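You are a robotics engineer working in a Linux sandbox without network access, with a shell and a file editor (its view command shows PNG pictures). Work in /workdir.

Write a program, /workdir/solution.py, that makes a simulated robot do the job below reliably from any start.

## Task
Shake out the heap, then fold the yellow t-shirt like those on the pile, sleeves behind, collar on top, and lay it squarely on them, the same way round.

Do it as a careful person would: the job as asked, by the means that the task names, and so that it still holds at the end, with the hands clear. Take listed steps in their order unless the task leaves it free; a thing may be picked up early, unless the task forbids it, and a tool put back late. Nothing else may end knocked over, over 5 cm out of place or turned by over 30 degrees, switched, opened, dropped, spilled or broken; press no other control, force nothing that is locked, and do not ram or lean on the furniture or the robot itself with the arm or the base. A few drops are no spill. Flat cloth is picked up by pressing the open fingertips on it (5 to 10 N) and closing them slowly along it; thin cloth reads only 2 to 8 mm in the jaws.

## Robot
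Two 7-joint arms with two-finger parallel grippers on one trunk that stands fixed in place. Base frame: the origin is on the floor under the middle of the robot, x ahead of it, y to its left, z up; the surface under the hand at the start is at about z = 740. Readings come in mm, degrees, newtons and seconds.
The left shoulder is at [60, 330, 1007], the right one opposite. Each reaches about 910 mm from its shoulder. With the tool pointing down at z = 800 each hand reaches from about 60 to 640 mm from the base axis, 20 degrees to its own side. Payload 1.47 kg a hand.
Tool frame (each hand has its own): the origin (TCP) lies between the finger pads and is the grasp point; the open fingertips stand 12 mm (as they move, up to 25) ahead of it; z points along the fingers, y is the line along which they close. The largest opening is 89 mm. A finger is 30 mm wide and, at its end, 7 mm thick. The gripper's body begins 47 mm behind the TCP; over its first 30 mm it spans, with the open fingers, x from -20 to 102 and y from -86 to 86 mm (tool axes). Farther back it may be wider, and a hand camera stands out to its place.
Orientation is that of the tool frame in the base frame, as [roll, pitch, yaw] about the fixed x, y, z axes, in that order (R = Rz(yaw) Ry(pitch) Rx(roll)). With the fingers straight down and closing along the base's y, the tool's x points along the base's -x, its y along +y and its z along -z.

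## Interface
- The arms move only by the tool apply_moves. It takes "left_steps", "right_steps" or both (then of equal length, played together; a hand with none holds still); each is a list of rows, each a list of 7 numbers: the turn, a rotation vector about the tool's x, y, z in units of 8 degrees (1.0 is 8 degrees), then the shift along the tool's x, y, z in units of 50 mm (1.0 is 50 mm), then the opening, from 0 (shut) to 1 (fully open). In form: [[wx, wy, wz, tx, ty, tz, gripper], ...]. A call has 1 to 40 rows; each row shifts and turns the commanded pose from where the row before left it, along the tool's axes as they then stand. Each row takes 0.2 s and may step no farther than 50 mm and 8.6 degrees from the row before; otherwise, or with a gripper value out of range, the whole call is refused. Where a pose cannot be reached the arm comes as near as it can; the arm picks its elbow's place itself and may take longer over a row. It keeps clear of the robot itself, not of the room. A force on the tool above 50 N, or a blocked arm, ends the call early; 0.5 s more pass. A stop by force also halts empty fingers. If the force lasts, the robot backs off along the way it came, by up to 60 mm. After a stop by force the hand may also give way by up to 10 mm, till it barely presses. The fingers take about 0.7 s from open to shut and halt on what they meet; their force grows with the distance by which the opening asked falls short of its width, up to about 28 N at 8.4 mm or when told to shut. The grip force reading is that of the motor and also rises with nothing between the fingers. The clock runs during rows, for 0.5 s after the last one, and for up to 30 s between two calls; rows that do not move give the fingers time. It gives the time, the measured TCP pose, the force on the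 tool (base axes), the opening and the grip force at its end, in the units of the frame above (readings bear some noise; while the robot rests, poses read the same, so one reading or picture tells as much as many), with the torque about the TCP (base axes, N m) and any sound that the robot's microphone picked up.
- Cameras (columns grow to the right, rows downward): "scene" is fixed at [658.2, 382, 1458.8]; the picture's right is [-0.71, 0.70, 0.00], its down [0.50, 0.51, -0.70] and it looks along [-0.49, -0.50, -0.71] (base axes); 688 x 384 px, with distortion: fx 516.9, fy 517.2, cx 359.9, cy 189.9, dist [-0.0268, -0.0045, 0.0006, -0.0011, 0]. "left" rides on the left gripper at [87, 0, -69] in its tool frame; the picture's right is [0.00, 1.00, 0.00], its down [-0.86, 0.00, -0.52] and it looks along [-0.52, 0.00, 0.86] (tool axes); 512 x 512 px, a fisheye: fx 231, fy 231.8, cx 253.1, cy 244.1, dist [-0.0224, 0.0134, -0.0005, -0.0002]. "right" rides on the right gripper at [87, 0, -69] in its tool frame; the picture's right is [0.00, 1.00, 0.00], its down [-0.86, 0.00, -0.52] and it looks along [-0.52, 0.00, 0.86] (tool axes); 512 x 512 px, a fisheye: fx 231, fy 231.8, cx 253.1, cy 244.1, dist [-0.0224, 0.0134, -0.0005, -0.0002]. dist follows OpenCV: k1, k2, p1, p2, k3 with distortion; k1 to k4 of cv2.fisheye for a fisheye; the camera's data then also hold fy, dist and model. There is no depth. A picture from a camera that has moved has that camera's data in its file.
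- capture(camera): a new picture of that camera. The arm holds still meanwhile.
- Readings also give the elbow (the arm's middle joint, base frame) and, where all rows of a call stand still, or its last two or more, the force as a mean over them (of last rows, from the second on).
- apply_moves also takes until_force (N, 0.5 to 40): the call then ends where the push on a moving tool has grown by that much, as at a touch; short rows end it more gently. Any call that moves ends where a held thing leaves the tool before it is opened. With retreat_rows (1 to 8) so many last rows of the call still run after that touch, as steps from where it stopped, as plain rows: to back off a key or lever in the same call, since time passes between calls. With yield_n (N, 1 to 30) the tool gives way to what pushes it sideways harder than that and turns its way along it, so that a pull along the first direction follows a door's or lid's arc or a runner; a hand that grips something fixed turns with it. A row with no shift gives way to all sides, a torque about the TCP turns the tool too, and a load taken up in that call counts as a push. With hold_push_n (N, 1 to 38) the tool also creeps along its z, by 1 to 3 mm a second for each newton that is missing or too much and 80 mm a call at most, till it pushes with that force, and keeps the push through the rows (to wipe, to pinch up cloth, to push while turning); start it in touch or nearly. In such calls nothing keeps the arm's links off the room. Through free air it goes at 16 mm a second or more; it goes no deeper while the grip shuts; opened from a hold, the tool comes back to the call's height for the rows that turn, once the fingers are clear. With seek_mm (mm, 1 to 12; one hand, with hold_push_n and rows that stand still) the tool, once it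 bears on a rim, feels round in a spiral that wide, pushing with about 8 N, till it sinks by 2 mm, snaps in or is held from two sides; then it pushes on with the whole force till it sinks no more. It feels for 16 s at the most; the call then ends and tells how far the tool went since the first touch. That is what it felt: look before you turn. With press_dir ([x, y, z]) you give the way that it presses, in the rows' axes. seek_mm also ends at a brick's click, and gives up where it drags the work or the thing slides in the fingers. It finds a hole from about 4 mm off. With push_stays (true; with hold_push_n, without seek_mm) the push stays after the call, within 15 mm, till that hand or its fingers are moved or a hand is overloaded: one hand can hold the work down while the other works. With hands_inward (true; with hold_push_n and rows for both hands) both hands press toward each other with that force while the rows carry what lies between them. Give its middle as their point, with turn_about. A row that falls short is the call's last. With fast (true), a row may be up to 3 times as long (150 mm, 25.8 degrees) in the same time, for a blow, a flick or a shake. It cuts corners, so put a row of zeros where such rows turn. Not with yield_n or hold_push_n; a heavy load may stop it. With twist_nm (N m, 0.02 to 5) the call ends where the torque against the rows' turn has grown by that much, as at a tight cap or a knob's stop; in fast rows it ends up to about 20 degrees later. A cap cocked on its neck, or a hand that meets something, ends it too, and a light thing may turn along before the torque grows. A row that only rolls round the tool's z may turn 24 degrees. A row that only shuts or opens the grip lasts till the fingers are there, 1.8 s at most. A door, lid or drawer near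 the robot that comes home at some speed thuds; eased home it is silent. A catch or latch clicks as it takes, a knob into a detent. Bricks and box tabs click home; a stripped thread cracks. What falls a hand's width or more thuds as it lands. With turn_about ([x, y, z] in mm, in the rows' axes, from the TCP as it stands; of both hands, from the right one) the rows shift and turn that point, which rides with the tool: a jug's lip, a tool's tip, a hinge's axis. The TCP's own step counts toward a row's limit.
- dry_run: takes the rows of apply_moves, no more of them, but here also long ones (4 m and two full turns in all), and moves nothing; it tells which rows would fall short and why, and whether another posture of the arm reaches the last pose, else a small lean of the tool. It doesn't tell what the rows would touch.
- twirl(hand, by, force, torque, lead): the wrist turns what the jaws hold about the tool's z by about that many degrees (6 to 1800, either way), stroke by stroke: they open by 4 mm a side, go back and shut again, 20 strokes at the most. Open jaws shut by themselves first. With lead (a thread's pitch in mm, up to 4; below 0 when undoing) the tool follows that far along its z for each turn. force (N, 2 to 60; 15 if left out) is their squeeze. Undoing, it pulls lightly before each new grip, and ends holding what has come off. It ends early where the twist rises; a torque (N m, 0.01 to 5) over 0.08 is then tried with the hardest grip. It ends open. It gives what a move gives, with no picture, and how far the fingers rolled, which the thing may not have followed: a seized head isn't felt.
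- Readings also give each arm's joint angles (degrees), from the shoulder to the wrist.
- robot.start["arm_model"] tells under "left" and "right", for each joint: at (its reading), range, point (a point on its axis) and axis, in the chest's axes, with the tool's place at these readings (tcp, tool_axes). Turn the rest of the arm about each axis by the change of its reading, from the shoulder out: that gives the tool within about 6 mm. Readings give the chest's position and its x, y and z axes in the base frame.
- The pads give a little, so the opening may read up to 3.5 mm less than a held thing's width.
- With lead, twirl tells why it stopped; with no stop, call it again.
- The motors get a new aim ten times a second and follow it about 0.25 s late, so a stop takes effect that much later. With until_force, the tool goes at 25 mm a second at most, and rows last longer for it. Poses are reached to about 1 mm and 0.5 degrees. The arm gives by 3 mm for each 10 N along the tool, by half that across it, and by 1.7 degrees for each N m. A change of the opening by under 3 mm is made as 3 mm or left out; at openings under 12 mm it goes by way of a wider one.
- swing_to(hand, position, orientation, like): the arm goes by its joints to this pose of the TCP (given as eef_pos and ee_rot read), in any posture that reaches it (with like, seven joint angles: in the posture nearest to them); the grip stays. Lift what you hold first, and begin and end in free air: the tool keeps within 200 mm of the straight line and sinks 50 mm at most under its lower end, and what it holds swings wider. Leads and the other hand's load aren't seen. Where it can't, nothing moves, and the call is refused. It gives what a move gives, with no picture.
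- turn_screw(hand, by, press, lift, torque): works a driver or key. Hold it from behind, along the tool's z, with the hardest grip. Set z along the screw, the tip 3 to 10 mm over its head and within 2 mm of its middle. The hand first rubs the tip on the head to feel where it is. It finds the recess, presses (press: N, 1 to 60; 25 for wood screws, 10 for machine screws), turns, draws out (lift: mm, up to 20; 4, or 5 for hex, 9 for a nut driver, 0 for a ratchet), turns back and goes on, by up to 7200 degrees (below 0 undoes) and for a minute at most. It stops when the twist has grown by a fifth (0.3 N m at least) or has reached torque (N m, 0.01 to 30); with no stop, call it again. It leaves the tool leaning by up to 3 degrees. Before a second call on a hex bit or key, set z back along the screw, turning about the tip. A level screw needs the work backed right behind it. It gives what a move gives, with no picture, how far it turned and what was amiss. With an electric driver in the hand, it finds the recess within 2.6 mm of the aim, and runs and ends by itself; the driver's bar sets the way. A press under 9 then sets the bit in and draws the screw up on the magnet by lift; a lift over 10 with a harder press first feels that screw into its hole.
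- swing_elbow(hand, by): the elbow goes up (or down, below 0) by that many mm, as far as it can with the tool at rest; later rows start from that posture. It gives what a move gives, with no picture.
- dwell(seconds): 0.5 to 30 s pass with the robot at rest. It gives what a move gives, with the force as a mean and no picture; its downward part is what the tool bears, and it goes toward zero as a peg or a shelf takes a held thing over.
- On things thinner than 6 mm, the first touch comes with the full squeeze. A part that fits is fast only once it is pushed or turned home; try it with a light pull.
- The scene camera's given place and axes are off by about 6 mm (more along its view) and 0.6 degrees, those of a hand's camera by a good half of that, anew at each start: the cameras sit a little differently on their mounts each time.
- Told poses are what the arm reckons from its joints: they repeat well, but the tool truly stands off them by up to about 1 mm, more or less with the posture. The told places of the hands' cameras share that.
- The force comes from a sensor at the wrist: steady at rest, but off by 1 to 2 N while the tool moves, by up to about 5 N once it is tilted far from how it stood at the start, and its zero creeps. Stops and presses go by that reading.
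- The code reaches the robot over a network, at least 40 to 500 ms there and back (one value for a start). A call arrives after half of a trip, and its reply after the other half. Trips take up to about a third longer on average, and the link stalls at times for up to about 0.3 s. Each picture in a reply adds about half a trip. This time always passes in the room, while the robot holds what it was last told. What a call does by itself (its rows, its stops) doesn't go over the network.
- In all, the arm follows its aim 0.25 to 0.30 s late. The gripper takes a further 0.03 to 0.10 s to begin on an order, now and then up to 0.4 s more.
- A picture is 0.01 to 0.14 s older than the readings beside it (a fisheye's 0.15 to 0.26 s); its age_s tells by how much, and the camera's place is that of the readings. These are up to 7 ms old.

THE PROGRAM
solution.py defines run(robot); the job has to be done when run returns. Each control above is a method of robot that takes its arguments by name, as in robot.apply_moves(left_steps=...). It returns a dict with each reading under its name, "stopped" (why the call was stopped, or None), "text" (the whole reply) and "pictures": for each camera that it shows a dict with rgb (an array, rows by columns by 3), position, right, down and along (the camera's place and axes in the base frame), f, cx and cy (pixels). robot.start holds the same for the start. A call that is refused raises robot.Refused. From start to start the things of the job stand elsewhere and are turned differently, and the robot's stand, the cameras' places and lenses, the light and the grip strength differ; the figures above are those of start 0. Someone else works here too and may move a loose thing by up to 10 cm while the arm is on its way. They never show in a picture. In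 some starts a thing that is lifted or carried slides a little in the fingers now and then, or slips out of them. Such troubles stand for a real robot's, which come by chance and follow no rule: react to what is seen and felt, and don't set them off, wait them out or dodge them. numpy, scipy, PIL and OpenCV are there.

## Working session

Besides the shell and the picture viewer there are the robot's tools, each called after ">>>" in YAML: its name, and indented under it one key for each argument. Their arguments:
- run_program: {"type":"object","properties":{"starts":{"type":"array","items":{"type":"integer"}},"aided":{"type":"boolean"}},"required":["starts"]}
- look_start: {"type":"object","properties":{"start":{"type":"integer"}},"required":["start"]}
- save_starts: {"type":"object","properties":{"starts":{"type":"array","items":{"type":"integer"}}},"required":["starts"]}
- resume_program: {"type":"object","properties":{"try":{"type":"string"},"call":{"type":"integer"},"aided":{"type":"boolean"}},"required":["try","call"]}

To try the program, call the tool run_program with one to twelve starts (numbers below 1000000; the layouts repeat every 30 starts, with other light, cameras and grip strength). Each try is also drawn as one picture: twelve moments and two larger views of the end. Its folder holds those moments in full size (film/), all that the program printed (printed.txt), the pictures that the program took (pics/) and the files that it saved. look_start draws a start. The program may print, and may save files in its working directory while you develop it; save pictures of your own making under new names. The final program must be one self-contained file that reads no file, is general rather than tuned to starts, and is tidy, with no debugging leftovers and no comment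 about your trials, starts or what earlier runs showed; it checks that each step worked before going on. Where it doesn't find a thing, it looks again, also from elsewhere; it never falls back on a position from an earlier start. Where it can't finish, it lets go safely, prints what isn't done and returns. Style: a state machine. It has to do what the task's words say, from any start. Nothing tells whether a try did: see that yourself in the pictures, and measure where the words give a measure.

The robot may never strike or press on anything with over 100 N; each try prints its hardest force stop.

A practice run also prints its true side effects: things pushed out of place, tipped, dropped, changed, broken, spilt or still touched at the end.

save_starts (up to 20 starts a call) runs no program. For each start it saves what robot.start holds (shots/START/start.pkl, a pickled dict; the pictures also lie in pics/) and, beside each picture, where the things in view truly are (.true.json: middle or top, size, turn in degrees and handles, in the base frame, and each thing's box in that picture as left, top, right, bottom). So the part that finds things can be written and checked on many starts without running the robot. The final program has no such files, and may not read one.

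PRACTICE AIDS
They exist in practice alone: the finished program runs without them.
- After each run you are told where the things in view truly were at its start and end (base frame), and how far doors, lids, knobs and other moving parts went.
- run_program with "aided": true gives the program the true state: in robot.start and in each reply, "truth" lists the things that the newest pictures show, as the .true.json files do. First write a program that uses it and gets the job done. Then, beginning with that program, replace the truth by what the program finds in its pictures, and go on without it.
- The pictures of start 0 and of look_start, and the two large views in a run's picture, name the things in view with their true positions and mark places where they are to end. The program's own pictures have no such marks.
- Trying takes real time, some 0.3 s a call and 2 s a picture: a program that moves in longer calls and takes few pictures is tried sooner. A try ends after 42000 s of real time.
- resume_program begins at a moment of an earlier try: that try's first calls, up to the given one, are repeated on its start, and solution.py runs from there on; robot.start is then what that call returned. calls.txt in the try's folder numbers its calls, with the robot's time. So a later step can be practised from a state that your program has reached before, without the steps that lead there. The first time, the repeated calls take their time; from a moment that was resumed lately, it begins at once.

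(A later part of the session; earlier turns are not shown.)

```bash
cd /workdir; cat src/job.py
```

```text
import numpy as np
from vision import *
from motion import *

FOLDED_LENGTH, FOLDED_WIDTH = 228.0, 186.0
HEM_X = 233.0
OPT = dict(trail=25, taut=3, lays=2, far=170, near=120, lean=35, over=14, via=65, landing=10, opening=0.36, creases=(90, 90),
           stack_opening=0.55, stack_lean=0, pile_trail=20, top=12, yaws=(90, -90), leans=(30, 18), edge=18, toe=12, slack=0,
           pull=3, pace=1, length=228, goal=18)


def yaw_for(closing, preferred):
    """The yaw nearest the preferred one at which the fingers close along a line."""
    return preferred + (heading(closing) - preferred) % 180 - 90


def wrapped(degrees):
    return (degrees + 180) % 360 - 180


def in_reach(hand, point):
    return 190 < np.linalg.norm(point - SHOULDERS[hand][:2]) < 700 and point[0] > 200


def paired(points, leftward=90):
    """Shares two points out among the hands."""
    return dict(zip(HANDS, sorted(points, key=lambda point: -point @ toward(leftward))))


class Job:
    """The state machine. Each state is a method that returns the next state."""

    def __init__(self, robot):
        self.hands = Hands(robot)
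        self.shirt = self.layout = self.pile = self.clearance = None
        self.things = np.zeros(View.SHAPE, bool)
        self.shakes = self.lays = 0
        self.ahead = toward(0)

    def run(self):
        state = self.start
        while state:
            try:
                state = state()
            except Mishap as mishap:
                print(f'{state.__name__}: {mishap}')
                state = self.recover

    def start(self):
        for hand in ('right', 'left'):
            self.hands.settle(hand)
        self.pile = self.find_pile()
        return self.survey

    def recover(self):
        """Lays down what is still held, in the middle of the free table."""
        hands = self.hands
        for hand in HANDS:
            hands.resync(hand)
        idle = [hand for hand in HANDS if hand not in hands.holding]
        hands.move(leg(**{hand: aim(grip=PINCH_OPENING) for hand in idle}, rows=2) if idle else leg(aim(), aim()),
                   leg(**{hand: aim(z=max(hands.height(hand), TABLE + 110)) for hand in HANDS}, speed=200))
        if hands.holding:
            aside = {hand: aim((400, 380 if hand == 'left' else -300), 1150, YAWS[hand], 0) for hand in idle}
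            shift = np.array([400, 90]) - np.mean([hands.xy(hand) for hand in hands.holding], axis=0)
            hands.move(*[leg(**aside)] * bool(idle),
                       *[leg(**{hand: aim(hands.xy(hand) + shift + (ahead, 0), TABLE + lift, lean=0)
                                for hand in hands.holding}, speed=300) for ahead, lift in ((60, 420), (-80, 70))])
        self.let_go()
        return self.survey

    def let_go(self, away=(0, 0), opening=0.22):
        """Opens the fingers a little and slides them off the cloth."""
        hands = self.hands
        hands.move(leg(aim(grip=opening), aim(grip=opening)),
                   leg(**{hand: aim(hands.xy(hand) + away, hands.height(hand) + 14) for hand in HANDS}, speed=70))

    @staticmethod
    def rest(hand):
        return aim(RESTS[hand][:2], RESTS[hand][2], YAWS[hand], 0, PINCH_OPENING)

    def withdraw(self):
        """Takes the empty hands up and back to their rests."""
        hands = self.hands
        up = {hand: aim(hands.xy(hand) + 0.12 * (RESTS[hand][:2] - hands.xy(hand)), max(hands.height(hand), TABLE + 130))
              for hand in HANDS}
        rising = [leg(**up, speed=300)] if min(map(hands.height, HANDS)) < TABLE + 129 else []
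        home = leg(self.rest('left'), self.rest('right'), speed=600)
        if abs(hands.joints('right')[2]) > 60 or np.any(hands.margin(hands.plan([*rising, home])) < (5, 15, 4)):
            hands.move(*rising, leg(left=aim(hands.xy('left') + (0, 100), 1100), right=aim()))
        else:
            hands.move(*rising, home)
        for hand in ('right', 'left'):
            hands.settle(hand)

    def look(self):
        """Finds the shirt, and notes where other things stand."""
        self.withdraw()
        view = View(self.hands.picture('left'))
        self.shirt = view.shirt()
        open_to_view = view.seen & (self.shirt.distance.values > 14)
        self.things = np.where(open_to_view, view.things(open_to_view), self.things)
        self.clearance = Field(self.things, view.ORIGIN, view.CELL)
        return self.shirt

    def find_pile(self):
        green = View(self.hands.picture('right'), PILE_TOP - 12).green()
        return Stack(green)

    def lane(self):
        """The line, ahead of the robot, along which the shirt is laid."""
        pile_edge = max(self.pile.world(end * 115, 110)[1] for end in (1, -1))
        return np.clip(pile_edge + 235, 75, 100)

    def grip(self, edge, inward, yaw, inset=15, opening=PINCH_OPENING):
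        """A grip on an edge, clear of other things: the inner finger stays and the outer one gathers the edge to it."""
        outer = (45 * opening + 7) * -inward + np.array([-15, 0, 15])[:, None] * left_of(inward)
        spots = [edge + depth * inward for depth in range(inset, inset + 60, 3)]
        spot = next((spot for spot in spots if self.clearance(spot + outer).min() > 8), None)
        if spot is None:
            raise Mishap('no room for the fingers')
        return Grip(spot, yaw_for(inward, yaw), inward)

    def survey(self):
        """Looks at the shirt and picks the step that suits how it lies."""
        layout = self.layout = Layout.fit(self.look())
        if not (self.shakes and layout.shows_hem()):
            return self.shake_out
        if layout.down[0] > -0.9:
            return self.spread
        if not layout.shows_front():
            return self.turn_round
        return self.spread if self.lays < OPT['lays'] else self.fold_sides

    def shake(self, depth):
        """Legs that shake what the hands hold, twice."""
        hands = self.hands
        strokes = [leg(**{hand: aim(z=hands.height(hand) - down) for hand in hands.holding}, speed=720)
                   for down in (depth, depth, 0, 0)]
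        return strokes * 2

    def stretch(self, longest):
        """Parts the hands till the cloth between them is taut. Gives the span for a slight pull."""
        hands = self.hands
        between = hands.xy('left') - hands.xy('right')
        more = max(longest - np.linalg.norm(between), 10) / 2 * unit(between)
        hands.move(leg(aim(hands.xy('left') + more), aim(hands.xy('right') - more), 25), until_force=2.5)
        return np.linalg.norm(hands.xy('left') - hands.xy('right')) - 10

    def far_corners(self):
        """The sleeves' tips if one of them can be told, else the two points that lie farthest apart."""
        layout, shirt = self.layout, self.shirt
        if layout.score > 400 and any(min(layout.match(side, SHOULDER, SLEEVE), layout.match(side, SLEEVE, CUFF)) > 0.6
                                      for side in (1, -1)):
            tips = [shirt.sharpest_corner(lambda point: np.linalg.norm(point - layout.world(SLEEVE * (side, 1))) < 75)
                    for side in (1, -1)]
            if not any(tip is None for tip in tips):
                return tips
        apart = np.linalg.norm(shirt.edge[:, None] - shirt.edge, axis=2)
        return shirt.edge[list(np.unravel_index(apart.argmax(), apart.shape))]

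    def shake_out(self):
        """Takes the shirt by two far corners, shakes it between them and draws it onto the table."""
        hands, shirt = self.hands, self.shirt
        self.shakes, self.lays = self.shakes + 1, 0
        tips = paired(self.far_corners())
        turn = wrapped(90 - heading(tips['left'] - tips['right']))
        hands.pinch({hand: self.grip(tips[hand], shirt.inward(tips[hand]), YAWS[hand] - turn, 13) for hand in HANDS},
                    slide=12)
        middle = self.lane()

        def pair(x, z, span, speed):
            return leg(aim((x, middle + span / 2), z, 180, 0), aim((x, middle - span / 2), z, -180, 0), speed)

        span = np.linalg.norm(hands.xy('left') - hands.xy('right'))
        hands.move(leg(aim(z=885), aim(z=885), 300), pair(480, 1135, span, 350), pair(480, 1135, max(span, 330), 200))
        hands.move(*self.shake(70))
        span = self.stretch(490)
        hands.move(pair(480, 1135, span, 100), *self.shake(85), pair(600, 1075, span, 250), pair(580, 1015, span, 200),
                   pair(335, 812, span, 225), pair(280, 800, span - 70, 200))
        self.let_go()
        return self.survey

    def hang_by_hem(self, leftward, direction):
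        """Takes both corners of the hem. Gives a function for legs that hold it taut, along the given direction."""
        hands, layout, shirt = self.hands, self.layout, self.shirt
        edges = paired([shirt.rim(shirt.rim(layout.world((side * HEM[0], HEM[1] - 25)), side * layout.across)
                                  - 18 * side * layout.across + 25 * layout.down, layout.down) for side in (1, -1)],
                       leftward)
        turn = wrapped(direction - heading(edges['left'] - edges['right']))
        hands.pinch({hand: self.grip(edges[hand], -layout.down, 0.9 * YAWS[hand] - turn / 2) for hand in HANDS})
        between = hands.xy('left') - hands.xy('right')
        middle, span = hands.xy('right') + between / 2, np.linalg.norm(between) + OPT['taut']
        yaws = {hand: hands.yaw(hand) for hand in HANDS}

        def held(xy, lift, speed, share=1):
            half = span / 2 * toward(heading(between) + share * turn)
            return leg(**{hand: aim(xy + sign * half, TABLE + lift, yaws[hand] + share * turn, 0)
                          for hand, sign in zip(HANDS, (1, -1))}, speed=speed)

        top = np.array([440.0, 100.0])
        hands.move(held(middle - 40 * layout.down, 130, 250, 0),
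                   *[held(middle + share * (top - middle), 300 + 190 * share, 350, share) for share in (0.25, 0.5, 0.75, 1)])
        return held

    def spread(self, leftward=90):
        """Hangs the shirt from its hem, shakes it and draws it onto the table with the collar away from the robot."""
        held = self.hang_by_hem(leftward, 90)
        self.lays += 1
        end = np.array([HEM_X + 30, self.lane()])
        hang, trail = HEM[1] - 22, OPT['trail']
        self.hands.move(*self.shake(70), held(end + (hang + trail + 25, 0), hang + 40, 250),
                        held(end + (hang + trail, 0), hang, 130), held(end + (70, 0), 65, 210), held(end, 12, 120))
        self.let_go((-30, 0))
        return self.survey

    def turn_round(self):
        """Lays the hem down crosswise and takes it with the other hands, so that the front comes to lie underneath."""
        held = self.hang_by_hem(90, 0)
        end = self.lane() - 130
        self.hands.move(held((420, end + 185), 430, 250), held((415, end + 175), 230, 250), held((410, end + 55), 70, 210),
                        held((410, end), 14, 140))
        self.let_go((0, -25))
        self.layout = Layout.fit(self.look())
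        return self.spread(180) if self.layout.shows_hem() else self.shake_out

    def snapshot(self, camera='scene'):
        pass

    def fold_side(self, side, creases):
        """Lifts one side by its crease and lays it down again with the sleeve and the side's strip trailing underneath.

        The crease lies so far from the shirt's middle at the shoulder and at the hem."""
        hands, layout, shirt = self.hands, self.layout, self.shirt
        outward, down = side * layout.across, layout.down
        shoulder = shirt.rim(layout.world((side * creases[0], 25)), -down) + 21 * down
        hem = shirt.rim(layout.world((side * creases[1], HEM[1])), down) - 19 * down
        far, near = HANDS if outward[1] > 0 else HANDS[::-1]
        hands.pinch({hand: Grip(spot, yaw_for(outward, YAWS[hand]), -outward)
                     for hand, spot in ((far, shoulder), (near, hem))}, opening=OPT['opening'])
        starts = {far: hands.xy(far) - OPT['taut'] / 2 * down, near: hands.xy(near) + OPT['taut'] / 2 * down}
        lifts = {far: OPT['far'], near: OPT['near']}

        def held(back, lift, lean, speed, rows=1):
            shares = {hand: min(lifts[hand] / lift, 1) for hand in HANDS}
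            return leg(**{hand: aim(starts[hand] - back * shares[hand] * outward, TABLE + lift * shares[hand],
                                    lean=-lean * outward) for hand in HANDS}, speed=speed, rows=rows)

        top, lean, over = OPT['far'], OPT['lean'], OPT['over']
        hands.move(held(25, 75, 0, 200), held(0.85 * top, top, lean, 200), held(0.85 * top, top, lean, 200, 2),
                   held(0.62 * top, 0.82 * top, lean, 140), held(OPT['via'] - over, 60, lean, 140),
                   held(-over, OPT['landing'], lean, 110))
        self.let_go(22 * outward)
        self.layout = Layout(self.look(), layout.origin, layout.pose[2])
        return self.layout.side_fold(side)

    def fold_sides(self):
        """Folds both sides behind, so that the strip gets the pile's width."""
        half = np.array(OPT['creases'], float)
        for side in OPT.get('sides', (1, -1)):
            self.fold_side(side, half)
        return self.stack

    def stack(self):
        """Lifts the strip by its middle, so that it folds in half, and draws it onto the pile with the collar on top.

        While it hangs, the fingers point inward, which keeps the sides from springing open."""
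        hands, shirt = self.hands, self.shirt
        strip = Stack(shirt, -self.layout.down)
        pile = self.pile = self.find_pile()
        fold = strip.local(shirt.edge)[:, 0].max() - OPT['length']
        leftward = left_of(strip.ahead)
        spots = {hand: shirt.rim(strip.world(fold, side * strip.width / 2), side * leftward) - OPT['edge'] * side * leftward
                 for hand, side in zip(HANDS, (1, -1))}
        hands.pinch({hand: Grip(spots[hand], yaw + heading(strip.ahead), 0.1 * strip.ahead, -lean * leftward)
                     for hand, yaw, lean in zip(HANDS, OPT['yaws'], OPT['leans'])},
                    TABLE + 4, OPT['stack_opening'], rows=8)
        between = hands.xy('left') - hands.xy('right')
        middle, span = hands.xy('right') + between / 2, np.linalg.norm(between)
        turn = wrapped(heading(pile.ahead) - heading(strip.ahead))
        hang, goal = OPT['length'] + 6 - 42 * OPT['stack_opening'], pile.world(OPT['goal'] - pile.length / 2, 0)

        def held(centre, z, speed, share=1, toe=1, dip=0):
            ahead = toward(heading(strip.ahead) + share * turn)
            half = (span + OPT['pull'] - toe * OPT['slack']) / 2 * left_of(ahead)
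            return leg(**{hand: aim(centre + side * half, z, yaw + heading(ahead),
                                    dip * ahead - (lean + side * toe * OPT['toe']) * left_of(ahead))
                          for hand, side, yaw, lean in zip(HANDS, (1, -1), OPT['yaws'], OPT['leans'])},
                       speed=speed * OPT['pace'])

        above, dip = goal + (hang + OPT['pile_trail'] + 15) * pile.ahead, OPT['stack_lean']
        hands.move(held(middle, TABLE + 70, 150, 0), held(middle, TABLE + hang + 20, 180, 0))
        self.snapshot()
        hands.move(*[held(middle + share * (above - middle), PILE_TOP + hang + 25, 220, share) for share in np.linspace(0, 1, 5)[1:]])
        self.snapshot()
        hands.move(held(above - 15 * pile.ahead, PILE_TOP + hang - 5, 110), held(goal + 65 * pile.ahead, PILE_TOP + 65, 140, dip=dip),
                   held(goal, PILE_TOP + OPT['top'], 90, toe=0, dip=dip))
        self.let_go(-12 * pile.ahead, 0.3)
        return self.inspect

    def inspect(self):
        self.withdraw()
        return None


def run(robot):
    Job(robot).run()
```

```bash
cd /workdir; cat src/motion.py
```

```text
from collections import namedtuple
import numpy as np
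from scipy.spatial.transform import Rotation
from vision import *

HANDS = ('left', 'right')
SHOULDERS = {'left': np.array([60.0, 330, 1007]), 'right': np.array([60.0, -330, 1007])}
RESTS = {'left': (390, 110, 1135), 'right': (420, -200, 1100)}
POSTURES = {'left': (33, -19, 0, 106, 0, 93, 33), 'right': (1, -18, 15, 109, 5, 89, 15)}
YAWS = {'left': 180, 'right': -180}
WALL = -515.0
FINGERTIP = 24.6
PINCH_OPENING = 0.36
EMPTY_GAP = 0.55
ROW_TIME = 0.2

Grip = namedtuple('Grip', 'xy yaw inward lean', defaults=[np.zeros(2), 0])


class Mishap(Exception):
    """A step did not work, so the shirt has to be looked at afresh."""


def aim(xy=None, z=None, yaw=None, lean=None, grip=None):
    """A hand's pose: fingertip place, yaw, lean of the fingers (a level vector, degrees) and opening.

    What is left out stays as it is."""
    parts = [(xy, 2), (z, 1), (yaw, 1), (lean, 2), (grip, 1)]
    return np.concatenate([np.full(size, np.nan if part is None else part, float) for part, size in parts])


def leg(left=None, right=None, speed=500, rows=1):
    """A straight stretch of a path, in at least so many rows and at so many mm a second at most."""
    return {'left': left, 'right': right, 'speed': speed, 'rows': rows}


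def tool_frame(hand, pose):
    """TCP and tool axes for a pose. The fingers lean as far as it takes to keep the arm
    from being stretched out or folded up, and its elbow from swinging out behind."""
    reach = pose[:3] - SHOULDERS[hand]
    outward = unit(reach[:2])
    leans = pose[4:6] + np.array(sorted(np.arange(-70, 80, 0.5), key=abs))[:, None] * outward
    tilts = Rotation.from_rotvec(np.c_[leans[:, 1], -leans[:, 0], np.zeros(len(leans))], degrees=True)
    fingers = tilts.apply([0, 0, -1])
    knuckle = reach - (247 + FINGERTIP) * fingers
    crosswise = knuckle - np.sum(knuckle * fingers, axis=1, keepdims=True) * fingers
    wrist = knuckle - 76 * crosswise / np.maximum(np.linalg.norm(crosswise, axis=1, keepdims=True), 1)
    span = np.linalg.norm(wrist, axis=1)
    forearm = np.linalg.norm(wrist - np.r_[-85 * outward, 285], axis=1)
    excess = np.abs(span - np.clip(span, 172, 625)) + np.maximum(351 - forearm, 0)
    axes = (tilts[int(np.argmin(excess))] * Rotation.from_euler('z', pose[3], degrees=True)).as_matrix() * (-1, 1, -1)
    return pose[:3] - FINGERTIP * axes[:, 2], axes


class Arm:
    """Kinematics of one arm, and its bulk as a set of balls."""
    HAND_BALLS = np.array([(0, 0, 5, 20), (0, 25, -35, 24), (0, -25, -35, 24), (0, 22, -85, 38), (0, -22, -85, 38),
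                           (0, 18, -130, 40), (0, -18, -130, 40), (0, 0, -185, 45), (0, 0, -247, 48),
                           (87, 0, -72, 26), (50, 0, -95, 20)], float)

    def __init__(self, model, chest):
        self.zero, self.limits = np.array(model['at']), np.array(model['range'])
        self.points, self.tcp = np.array(model['point']) + chest, np.array(model['tcp']) + chest
        self.axes = np.array([unit(axis) for axis in model['axis']])
        self.tool = Rotation.from_matrix(np.array(model['tool_axes']).T).as_matrix()

    def forward(self, angles):
        turns = Rotation.from_rotvec(self.axes * (angles - self.zero)[:, None], degrees=True).as_matrix()
        turn, shift, points, axes = np.eye(3), np.zeros(3), [], []
        for point, axis, joint in zip(self.points, self.axes, turns):
            points.append(turn @ point + shift)
            axes.append(turn @ axis)
            shift = shift + turn @ (point - joint @ point)
            turn = turn @ joint
        return turn @ self.tcp + shift, turn @ self.tool, np.array(points), np.array(axes)

    def follow(self, angles, tcp, tool):
        """The joint angles after moving the tool straight to a pose by the least joint motion."""
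        angles = np.array(angles, float)
        steps = 1 + int(np.linalg.norm(tcp - self.forward(angles)[0]) / 12)
        for remaining in [*range(steps, 0, -1), 1]:
            at, turned, points, axes = self.forward(angles)
            rates = np.vstack([np.cross(axes, at - points).T / 1000, axes.T])
            error = np.r_[(tcp - at) / 1000, Rotation.from_matrix(tool @ turned.T).as_rotvec()] / remaining
            angles += np.degrees(rates.T @ np.linalg.solve(rates @ rates.T + 1e-4 * np.eye(6), error))
        return angles

    def twisted(self, angles, twist):
        """The posture for the same tool pose in which the upper arm is twisted by so much."""
        tcp, tool = self.forward(angles)[:2]
        angles = np.array(angles, float)
        for _ in range(60):
            angles[2] += np.clip(twist - angles[2], -8, 8)
            angles = self.follow(angles, tcp, tool)
            if abs(twist - angles[2]) < 1:
                break
        return angles

    def balls(self, angles):
        tcp, tool, points, axes = self.forward(angles)
        hand = np.c_[tcp + self.HAND_BALLS[:, :3] @ tool.T, self.HAND_BALLS[:, 3]]
        back = axes[4] * np.sign(axes[4] @ (points[3] - points[4]))
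        forearm = np.c_[points[4] + np.arange(0, 350, 55)[:, None] * back, np.full(7, 50)]
        return np.vstack([hand, forearm, np.r_[points[3], 75]])


class Hands:
    """Moves both hands along paths, keeping track of their poses and of what they hold."""

    def __init__(self, robot):
        self.robot, self.reading = robot, robot.start
        chest = np.array(robot.start.get('chest position', (0, 0, 1007)))
        self.arms = {hand: Arm(robot.start['arm_model'][hand], chest) for hand in HANDS}
        self.poses = {hand: aim(0, 0, YAWS[hand], 0, 1) for hand in HANDS}
        self.frames, self.holding = {}, set()
        for hand in HANDS:
            self.resync(hand)

    def xy(self, hand):
        return self.poses[hand][:2].copy()

    def height(self, hand):
        return self.poses[hand][2]

    def yaw(self, hand):
        return self.poses[hand][3]

    def gap(self, hand):
        return self.reading[hand + '_finger_gap']

    def joints(self, hand):
        return np.array(self.reading[hand + '_joint angles'], float)

    def measured(self, hand):
        axes = Rotation.from_euler('xyz', self.reading[hand + '_ee_rot'], degrees=True).as_matrix()
        return np.array(self.reading[hand + '_eef_pos'], float), axes

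    def resync(self, hand):
        """Takes the hand's pose from the readings."""
        tcp, axes = self.frames[hand] = self.measured(hand)
        lean = unit(axes[:2, 2]) * np.degrees(np.arccos(np.clip(-axes[2, 2], -1, 1)))
        upright = Rotation.from_rotvec([-lean[1], lean[0], 0], degrees=True).as_matrix() @ axes
        yaw = self.yaw(hand) + (heading(-upright[:, 0]) - self.yaw(hand) + 180) % 360 - 180
        self.poses[hand][:6] = np.r_[tcp + FINGERTIP * axes[:, 2], yaw, lean]

    def swing(self, hand, pose, like):
        tcp, axes = tool_frame(hand, pose)
        self.reading = self.robot.swing_to(hand=hand, position=tcp.tolist(), like=like.tolist(),
                                           orientation=Rotation.from_matrix(axes).as_euler('xyz', True).tolist())
        self.poses[hand] = pose
        self.resync(hand)

    def settle(self, hand):
        """Swings an empty hand to its rest and to the rest's posture, from which the elbow drifts with use."""
        pose = aim(RESTS[hand][:2], RESTS[hand][2], YAWS[hand], 0, self.poses[hand][6])
        like = self.arms[hand].follow(POSTURES[hand], *tool_frame(hand, pose))
        if np.abs(like - self.joints(hand)).max() > 10 or np.linalg.norm(pose[:3] - self.poses[hand][:3]) > 10:
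            self.swing(hand, pose, like)

    def plan(self, legs):
        """Splits legs into rows: for each moving hand, a list of poses with their tool frames."""
        movers = [hand for hand in HANDS if any(stretch[hand] is not None for stretch in legs)]
        path = {hand: [(self.poses[hand], *self.frames[hand])] for hand in movers}
        for stretch in legs:
            starts = {hand: path[hand][-1][0] for hand in movers}
            shifts = {hand: np.zeros(7) if stretch[hand] is None else np.nan_to_num(stretch[hand] - starts[hand])
                      for hand in movers}
            longest = max(np.linalg.norm(shift[:3]) for shift in shifts.values())
            rows = max(stretch['rows'], int(np.ceil(longest / (stretch['speed'] * ROW_TIME) - 0.01)))
            for rows in range(rows, rows + 30):
                added = {hand: [(pose, *tool_frame(hand, pose)) for pose in
                                starts[hand] + np.arange(1, rows + 1)[:, None] / rows * shifts[hand]]
                         for hand in movers}
                steps = np.vstack([self.steps(path[hand][-1:] + added[hand]) for hand in movers])
                if self.size(steps) < 2.9 and all(abs(shift[3]) < 24 * rows for shift in shifts.values()):
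                    break
            for hand in movers:
                path[hand] += added[hand]
        return path

    @staticmethod
    def steps(path):
        return np.array([np.r_[Rotation.from_matrix(axes.T @ turned).as_rotvec(degrees=True) / 8,
                               axes.T @ (to - at) / 50, np.clip(pose[6], 0, 1)]
                         for (_, at, axes), (pose, to, turned) in zip(path, path[1:])])

    @staticmethod
    def size(steps):
        """The longest row, as a multiple of what a plain row may be."""
        return max(np.linalg.norm(steps[:, :3], axis=1).max() / 1.07, np.linalg.norm(steps[:, 3:6], axis=1).max())

    def margin(self, path):
        """The least room along a path, between the arms, to the wall and to the joints' limits."""
        angles, least = {hand: self.joints(hand) for hand in HANDS}, []
        for row in range(1, len(next(iter(path.values())))):
            for hand in path:
                angles[hand] = self.arms[hand].follow(angles[hand], *path[hand][row][1:])
            left, right = (self.arms[hand].balls(angles[hand]) for hand in HANDS)
            apart = np.linalg.norm(left[:, None, :3] - right[:, :3], axis=2) - left[:, None, 3] - right[:, 3]
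            wall = min(np.min(right[:, 1] - right[:, 3]), right[-1, 1] - 100) - WALL
            joints = min(np.min((angles[hand] - self.arms[hand].limits.T) * [[1], [-1]]) for hand in path)
            least.append((apart.min(), wall, joints))
        return np.min(least, axis=0)

    def move(self, *legs, **options):
        """Runs a path. Raises a Mishap if it is unsafe or ends early, or if the cloth slips out."""
        path = self.plan(legs)
        if self.margin(path).min() < 0:
            raise Mishap('the arms have no room for a move')
        steps = {hand: self.steps(path[hand]) for hand in path}
        count = len(next(iter(steps.values())))
        for first in range(0, count, 40):
            rows = {hand + '_steps': steps[hand][first:first + 40] for hand in steps}
            fast = {'fast': True} if self.size(np.vstack(list(rows.values()))) > 0.999 else {}
            self.reading = self.robot.apply_moves(**{k: v.tolist() for k, v in rows.items()}, **fast, **options)
            strayed = False
            for hand in path:
                pose, *self.frames[hand] = path[hand][min(first + 40, count)]
                self.poses[hand] = pose.copy()
                if options or np.linalg.norm(self.measured(hand)[0] - self.frames[hand][0]) > 12:
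                    strayed = not options
                    self.resync(hand)
            self.holding -= {hand for hand in path if self.poses[hand][6] > 0.05}
            slipped = {hand for hand in self.holding if self.gap(hand) < EMPTY_GAP}
            self.holding -= slipped
            if slipped:
                raise Mishap('the cloth slipped out of a hand')
            if strayed:
                raise Mishap('a move ended early')

    def pinch(self, grips, floor=TABLE, opening=PINCH_OPENING, slide=0, rows=5):
        """Presses the fingertips on the cloth and closes them along it.

        The finger on a grip's inward side stays and the other gathers the cloth to it. A hand that
        comes up empty tries again, deeper in and pressing harder."""
        def at(inset, height):
            return {hand: aim(grip.xy + inset * grip.inward, floor + height, grip.yaw, grip.lean, opening)
                    for hand, grip in grips.items()}

        for deeper, height, push in ((0, 75, 7), (5, 25, 10), (10, 25, 10)):
            self.move(leg(**at(deeper - slide, height)), leg(**at(deeper - slide, 6), speed=200),
                      *[leg(**at(deeper, 6))] * bool(slide))
            closed = {hand: aim(grip.xy + (deeper + 40 * opening) * grip.inward, grip=0) for hand, grip in grips.items()}
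            self.move(leg(**{hand: aim() for hand in grips}, rows=3), leg(**closed, rows=rows), hold_push_n=push)
            self.holding |= {hand for hand in grips if self.gap(hand) >= EMPTY_GAP}
            grips = {hand: grip for hand, grip in grips.items() if hand not in self.holding}
            if not grips:
                return
        self.move(leg(**{hand: aim(grip=opening) for hand in HANDS}, rows=2))
        raise Mishap('a pinch took no cloth')

    def picture(self, hand):
        return self.robot.capture(camera=hand)['pictures'][hand]
```

```bash
cd /workdir; cat src/vision.py; cat src/dev.py
```

```text
import cv2
import numpy as np
from scipy import ndimage

TABLE = 740.0
PILE_TOP = TABLE + 42

# Outline of the flat shirt: u runs across it, v from the collar down to the hem.
NECK, SHOULDER, SLEEVE, CUFF, ARMPIT, HEM = np.array(
    [(51, 0), (133, 45), (255, 112), (204, 193), (164, 183), (161, 420)], float)
HALF_OUTLINE = np.array([(0, 20), (28, 15), NECK, SHOULDER, SLEEVE, CUFF, ARMPIT, HEM])
OUTLINE = np.vstack([HALF_OUTLINE, HALF_OUTLINE[:0:-1] * (-1, 1)])
NECKLINE = np.array([61.0, 75.0])


def unit(v):
    v = np.asarray(v, float)
    return v / max(np.linalg.norm(v), 1e-9)


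def heading(v):
    return np.degrees(np.arctan2(v[1], v[0]))


def toward(degrees):
    return np.array([np.cos(np.radians(degrees)), np.sin(np.radians(degrees))])


def left_of(v):
    return np.array([-v[1], v[0]])


def along(polygon, spacing):
    """Evenly spaced points round a closed polygon."""
    ring = np.vstack([polygon, polygon[:1]])
    run = np.r_[0, np.cumsum(np.linalg.norm(np.diff(ring, axis=0), axis=1))]
    at = np.arange(0, run[-1], spacing)
    return np.stack([np.interp(at, run, ring[:, k]) for k in (0, 1)], 1)


def sample(grid, index):
    values = ndimage.map_coordinates(grid, index.reshape(-1, 2).T, order=1, mode='nearest')
    return values.reshape(index.shape[:-1])


class Field:
    """Signed distance in mm to the edge of a region, negative inside it."""

    def __init__(self, mask, origin, cell):
        inside = ndimage.distance_transform_edt(mask)
        outside = ndimage.distance_transform_edt(~mask)
        self.values = np.where(mask, 0.5 - inside, outside - 0.5) * cell
        self.origin, self.cell = np.asarray(origin, float), cell

    def __call__(self, points):
        return sample(self.values, (np.asarray(points, float) - self.origin) / self.cell)


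def outline_field():
    origin = np.array([-420, -200])
    mask = np.zeros((840, 840), np.uint8)
    cv2.fillPoly(mask, [np.round(OUTLINE - origin)[:, ::-1].astype(np.int32)], 1)
    return Field(mask > 0, origin, 1.0)


class View:
    """A hand camera's picture, redrawn as a map of a level plane and balanced on the table's colour."""
    ORIGIN = np.array([110.0, -560.0])
    CELL = 2.0
    SHAPE = (350, 530)

    def __init__(self, picture, height=TABLE + 2):
        self.xy = np.moveaxis(np.indices(self.SHAPE), 0, -1) * self.CELL + self.ORIGIN
        rays = np.dstack([self.xy, np.full(self.SHAPE, height)]) - picture['position']
        x, y, z = (rays @ np.asarray(picture[k]) for k in ('right', 'down', 'along'))
        radius = np.hypot(x, y) + 1e-9
        angle = np.arctan2(radius, z)
        bent = angle * np.polyval(np.r_[picture['dist'][3::-1], 1], angle ** 2)
        column = (picture['cx'] + picture['f'] * bent * x / radius).astype(np.float32)
        row = (picture['cy'] + picture['fy'] * bent * y / radius).astype(np.float32)
        rgb = cv2.GaussianBlur(np.asarray(picture['rgb'], np.float32), (0, 0), 0.6)
        rgb = cv2.remap(rgb, column, row, cv2.INTER_LINEAR)
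        self.seen = (angle < 1.1) & (self.xy[..., 0] > 130)
        table = rgb[self.seen & (self.xy[..., 0] > 200) & (self.xy[..., 1] > -490) & (self.xy[..., 1] < 350)]
        low, high = np.percentile(table[:, 2], [65, 92])
        self.rgb = rgb / np.median(table[(table[:, 2] >= low) & (table[:, 2] <= high)], axis=0)

    def region(self, mask, least):
        """The largest patch of the mask, if it covers so many square mm."""
        mask = ndimage.binary_opening(mask & self.seen, iterations=2)
        mask = ndimage.binary_closing(mask, iterations=2)
        labels, count = ndimage.label(mask)
        if not count:
            return None
        mask = ndimage.binary_fill_holes(labels == 1 + np.argmax(np.bincount(labels.ravel())[1:]))
        return Region(self, mask) if mask.sum() * self.CELL ** 2 >= least else None

    def shirt(self):
        r, g, b = np.moveaxis(self.rgb, -1, 0)
        yellow = (np.minimum(r, g) - b) / (np.maximum(r, g) + 0.03)
        return self.region((yellow > 0.29) & (g < r) & (b < 0.52 * r), 8000)

    def things(self, within):
        """Where something other than the bare table shows, in a part of the view."""
        light, dark = self.rgb.max(-1), self.rgb.min(-1)
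        labels = ndimage.label(ndimage.binary_opening(within & ((dark < 0.72 * light) | (light < 0.66)), iterations=4))[0]
        return (labels > 0) & (np.bincount(labels.ravel())[labels] * self.CELL ** 2 > 3000)

    def green(self):
        r, g, b = np.moveaxis(self.rgb, -1, 0)
        return self.region((g > 1.2 * r) & (g > 1.15 * b) & (g > 0.12), 20000)


class Region:
    """A patch of a view."""

    def __init__(self, view, mask):
        self.view, self.mask = view, mask
        self.points = view.xy[mask]
        self.area = len(self.points) * view.CELL ** 2
        self.centre = self.points.mean(0)
        self.distance = Field(mask, view.ORIGIN, view.CELL)
        ring = max(cv2.findContours(mask.astype(np.uint8), cv2.RETR_EXTERNAL, cv2.CHAIN_APPROX_NONE)[0], key=len)
        self.edge = along(ring[:, 0, ::-1] * view.CELL + view.ORIGIN, 4)

    def near(self, point, radius):
        return self.points[np.linalg.norm(self.points - point, axis=1) < radius]

    def sharpest_corner(self, allowed):
        """The allowed point of the edge that has the least cloth round it."""
        points = [point for point in self.edge if allowed(point)]
        cloth = [sum(len(self.near(point, radius)) / radius ** 2 for radius in (16, 32)) for point in points]
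        return points[int(np.argmin(cloth))] if points else None

    def inward(self, tip):
        return unit(self.near(tip, 40).mean(0) - tip)

    def rim(self, point, outward, reach=40):
        """Where a line through a point near the edge leaves the patch."""
        points = point + np.arange(reach, -reach, -1)[:, None] * outward
        inside = self.distance(points) < 0
        return points[np.argmax(inside)] if inside.any() else point

    def corner(self, point, outward, radius=35):
        """The tip near a point that stands out farthest."""
        near = self.near(point, radius)
        if len(near) < 10:
            return None
        lead = near @ outward
        return near[lead > lead.max() - 2].mean(0)


class Layout:
    """The flat shirt's outline, fitted to a patch of which a part may be folded away."""
    FIELD = outline_field()
    SAMPLES = along(OUTLINE, 5)

    def __init__(self, region, origin, angle):
        self.region = region
        self.place(np.r_[origin, angle])
        for scale in (14, 9, 6, 4):
            for _ in range(4):
                self.refine(scale)
        gaps = self.FIELD(self.local(region.edge))
        self.score = self.merit(gaps, 5).sum() * 4
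        self.gaps = region.distance(self.world(self.SAMPLES))

    @staticmethod
    def merit(gaps, scale):
        return np.exp(-0.5 * (gaps / scale) ** 2) - np.clip((gaps - 2 * scale) / 15, 0, 2)

    @classmethod
    def fit(cls, region):
        cell, found = 6.0, []
        edge = np.zeros((130, 130), np.float32)
        corner = region.centre - 65 * cell
        np.add.at(edge, tuple(np.clip(np.round((region.edge - corner) / cell).astype(int), 0, 129).T), 1)
        grid = (np.moveaxis(np.indices((131, 131)), 0, -1) - 65) * cell
        middle = np.array([0, HEM[1] / 2])
        for angle in range(0, 360, 5):
            axes = np.array([toward(angle), left_of(toward(angle))])
            kernel = cls.merit(cls.FIELD(grid @ axes.T + middle), 8).astype(np.float32)
            score = cv2.filter2D(edge, -1, kernel, borderType=cv2.BORDER_CONSTANT)[35:95, 35:95]
            best = np.array(np.unravel_index(score.argmax(), score.shape)) + 35
            found.append((score.max(), corner + best * cell - middle @ axes, angle))
        found.sort(key=lambda f: -f[0])
        return max((cls(region, origin, angle) for _, origin, angle in found[:8]), key=lambda f: f.score)

    def place(self, pose):
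        self.pose, self.origin = pose, pose[:2]
        self.across = toward(pose[2])
        self.down = left_of(self.across)

    def world(self, uv):
        return self.origin + np.asarray(uv, float) @ np.array([self.across, self.down])

    def local(self, xy):
        return (np.asarray(xy, float) - self.origin) @ np.array([self.across, self.down]).T

    def refine(self, scale):
        uv = self.local(self.region.edge)
        gap = self.FIELD(uv)
        slope = np.stack([self.FIELD(uv + d) - self.FIELD(uv - d) for d in 2 * np.eye(2)], 1) / 4
        normal = slope @ np.array([self.across, self.down])
        arm = self.region.edge - self.origin
        rate = np.c_[normal, np.radians(arm[:, 0] * normal[:, 1] - arm[:, 1] * normal[:, 0])]
        weighted = rate.T / (1 + (gap / scale) ** 2) ** 2
        self.place(self.pose + np.linalg.solve(weighted @ rate + 0.5 * np.eye(3), weighted @ gap))

    def match(self, side, start, end, tolerance=9):
        """The share of the outline between two of its corners, on one side, that the patch follows."""
        points = (start + np.linspace(0.04, 0.96, 24)[:, None] * (end - start)) * (side, 1)
        return np.mean(np.abs(self.region.distance(self.world(points))) < tolerance)

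    def shows_hem(self):
        """Whether the hem lies straight and open, with both its corners."""
        return all(min(self.match(side, HEM, HEM * (0, 1), 25), self.match(side, HEM, HEM - (0, 110), 22)) > 0.73
                   for side in (1, -1))

    def shows_front(self):
        """Whether the star or the front's deep neckline is in sight."""
        view = self.region.view
        rgb = view.rgb[self.region.mask & (self.region.distance.values < -12)]
        star = np.sum(rgb[:, 2] > 0.9 * rgb[:, 0]) * view.CELL ** 2 > 200
        return star or max(self.neckline(side) for side in (1, -1)) > 0.008

    def neckline(self, side):
        """How much darker the cloth is along one half of the front's neckline than beside it."""
        view = self.region.view
        light = np.log(view.rgb[..., :2].sum(-1) + 0.02)
        angles = np.radians(np.linspace(-5, 65, 24))
        normals = np.c_[side * np.sin(angles), np.cos(angles)]
        arcs = normals * NECKLINE + np.moveaxis(np.mgrid[-10:11:2, -8:15:2], 0, -1).reshape(-1, 1, 2)
        inner, seam, outer = (sample(light, (self.world(arcs + off * normals) - view.ORIGIN) / view.CELL)
                              for off in (-5, 0, 5))
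        return np.percentile(np.minimum(inner, outer) - seam, 30, axis=1).max()

    def side_fold(self, side):
        """How far from the shirt's middle the patch ends on one side, at the shoulder and at the hem."""
        uv = self.local(self.region.edge) * (side, 1)
        uv = uv[(uv[:, 0] > 0) & (uv[:, 1] > 70) & (uv[:, 1] < HEM[1] - 40)]
        if len(uv) < 20:
            return None
        line = np.polyfit(uv[:, 1], uv[:, 0], 1)
        return np.polyval(line, [SHOULDER[1], HEM[1]]), np.abs(np.polyval(line, uv[:, 1]) - uv[:, 0]).max()

    def tips(self, side):
        """The tips of one side's sleeve and hem corner, as the patch shows them."""
        outward = side * self.across
        return (self.region.corner(self.world(SLEEVE * (side, 1)), outward - 0.25 * self.down),
                self.region.corner(self.world(HEM * (side, 1)), outward + self.down))


class Stack:
    """The rectangle round a folded garment; 'ahead' points to its collar."""

    def __init__(self, region, ahead=None):
        centre, size, angle = cv2.minAreaRect(region.points.astype(np.float32))
        axis = toward(angle if size[0] > size[1] else angle + 90)
        if ahead is not None:
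            axis = max((toward(angle + 90 * k) for k in range(4)), key=lambda a: a @ ahead)
        self.region, self.centre, self.ahead = region, np.array(centre), axis
        self.square_up()
        if ahead is None and self.notch(-1) > self.notch(1):
            self.ahead = -self.ahead

    def local(self, xy):
        return (xy - self.centre) @ np.array([self.ahead, left_of(self.ahead)]).T

    def world(self, ahead, left):
        return self.centre + ahead * self.ahead + left * left_of(self.ahead)

    def square_up(self):
        """Takes the turn from the two long sides and the size from the patch's extent."""
        edge = self.local(self.region.edge)
        sides = [edge[(np.abs(edge[:, 0]) < 70) & (edge[:, 1] * s > 0)] for s in (1, -1)]
        if min(map(len, sides)) > 10:
            slope = np.mean([np.polyfit(side[:, 0], side[:, 1], 1)[0] for side in sides])
            self.ahead = unit(self.ahead + slope * left_of(self.ahead))
        low, high = np.percentile(self.local(self.region.edge), [3, 97], axis=0)
        self.centre = self.world(*(low + high) / 2)
        self.length, self.width = high - low + View.CELL

    def notch(self, end):
        """How much deeper the middle of one end lies than its flanks."""
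        depth = [self.region.distance(self.world(end * (self.length / 2 + 5), left)) for left in (-55, 0, 55)]
        return depth[1] - (depth[0] + depth[2]) / 2
import os, sys, time, traceback, functools
sys.path.insert(0,'/workdir/src')
import numpy as np
import job, motion, vision
from job import *
LOG=[None]
def log(*a):
    if LOG[0] is None: print(*a)
    else: print(*a,file=LOG[0],flush=True)
def r(a,n=0): return np.round(np.asarray(a,float),n).astype(int if n==0 else float).tolist()
class Stop(Exception): pass
class Spy:
    def __init__(s,robot,limit): s.r=robot; s.start=robot.start; s.Refused=robot.Refused; s.n=0; s.limit=limit; s.note=''
    def __getattr__(s,name):
        def f(**kw):
            l=getattr(s.r,name)(**kw); s.n+=1; s.last=l
            if name=='capture':
                log(s.n,'cap',kw['camera'])
                for t in l.get('truth') or []:
                    if isinstance(t,dict) and t.get('name','').startswith('yellow') and 'own_corners' in t:
                        log('     T',r(t['own_corners']+[t['neck']]),t['lies_open'],t['top_z'])
            else:
                n=len(kw.get('left_steps') or kw.get('right_steps') or [])
                log(s.n,name[:2]+str(n),'t=%.1f'%l['clock'],'|'.join('%s%s F%s g%.1f'%(h[0],r(l[h+'_eef_pos']),r(l[h+'_wrist_force']),l[h+'_finger_gap']) for h in HANDS).replace(', ',','),'e'+str(r(l.get('right_elbow',0))).replace(' ',''),'j'+str(r(l['right_joint angles'][:3])).replace(' ',''),s.note,(l['stopped'] or '')[:50],'REACH' if 'out of reach' in l['text'] else ''); s.note=''
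            if l.get('clock',0)>s.limit: raise Stop()
            return l
        return f
class DevJob(Job):
    def __init__(s,robot):
        super().__init__(robot); s.spy=robot; s.states=[]
        m=s.hands.margin
        def margin(path):
            v=m(path); robot.note='m'+str(r(v)).replace(', ',',')
            if (v-(12,12,5)).min()<0:
                H=s.hands; q={h:H.joints(h) for h in HANDS}; best=(1e9,); jb=(1e9,); wb=(1e9,)
                for i in range(1,len(next(iter(path.values())))):
                    for h in path:
                        q[h]=H.arms[h].follow(q[h],*path[h][i][1:]); jb=min(jb,(np.min((q[h]-H.arms[h].limits.T)*[[1],[-1]]),i,h,r(q[h])))
                    L,R=(H.arms[h].balls(q[h]) for h in HANDS); d=np.linalg.norm(L[:,None,:3]-R[:,:3],axis=2)-L[:,None,3]-R[:,3]
                    a,b=np.unravel_index(d.argmin(),d.shape); best=min(best,(d.min(),i,int(a),int(b),r(L[a]),r(R[b])))
                    wb=min(wb,(min(np.min(R[:,1]-R[:,3]),R[-1,1]-100),i,int(np.argmin(R[:,1]-R[:,3])),r(R[-1,:3]),r(q['right'])))
                log('   MARGIN',r(v),best[1:] if v[0]<12 else '',wb[1:] if v[1]<12 else '',jb[1:] if v[2]<5 else '')
            return v+OPT.get('lax',(15,0,0))
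        s.hands.margin=margin
    def snapshot(s,camera='scene'):
        if OPT.get('snap',1): log('snap'); s.spy.capture(camera=camera)
    def run(s,state='start'):
        state=getattr(s,state); fails=0
        while state:
            log('==',state.__name__); s.states.append(''.join(w[0] for w in state.__name__.split('_')) if '_' in state.__name__ else state.__name__[:3])
            try: state=state()
            except Mishap as e:
                log('MISHAP',e); state=s.recover; fails+=1
                if fails>OPT.get('fails',2): return
    def survey(s):
        nxt=super().survey(); s.fitlog(); return nxt
    def fitlog(s):
        L=s.layout
        log('   fit',round(L.score),'area',round(s.shirt.area/100),r(L.pose),'front',L.shows_front(),'hem',L.shows_hem(),[[r(10*L.match(sd,a,b,11)) for a,b in((NECK,SLEEVE),(SLEEVE,CUFF),(ARMPIT,HEM),(HEM,HEM*(0,1)))] for sd in(1,-1)],'folds',[(r(f[0]),r(f[1])) if f else None for f in (L.side_fold(1),L.side_fold(-1))])
    def fold_side(s,side,creases):
        log('   crease',side,r(creases)); v=super().fold_side(side,creases); s.fitlog(); return v
    def look(s):
        R=super().look(); B=Stack(R,s.ahead); log('   box',r(B.centre),r(heading(B.ahead)),r([B.length,B.width]),'fill',r(100*R.area/B.length/B.width)); return R
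    def inspect(s):
        s.withdraw()
        y=View(s.hands.picture('right'),PILE_TOP+10).shirt(); B=Stack(y,s.pile.ahead)
        t=('RESULT off',r(s.pile.local(B.centre)),'turn',r(heading(B.ahead)-heading(s.pile.ahead)),'size',r([B.length,B.width]),'pile',r([s.pile.length,s.pile.width]))
        log('  ',*t); s.states.append(' '.join(map(str,t)))
        s.spy.capture(camera='scene')
def go(robot,cls=DevJob,limit=220,state='start',file=False,**opt):
    if file: LOG[0]=open('log.txt','w')
    OPT.update(opt); log(OPT); J=cls(Spy(robot,limit))
    try: J.run(state)
    except Stop: J.states.append('TIME')
    except Exception: log(traceback.format_exc()); J.states.append(traceback.format_exc()[-200:])
    print(*[x for x in J.states if x!='sur'])
```

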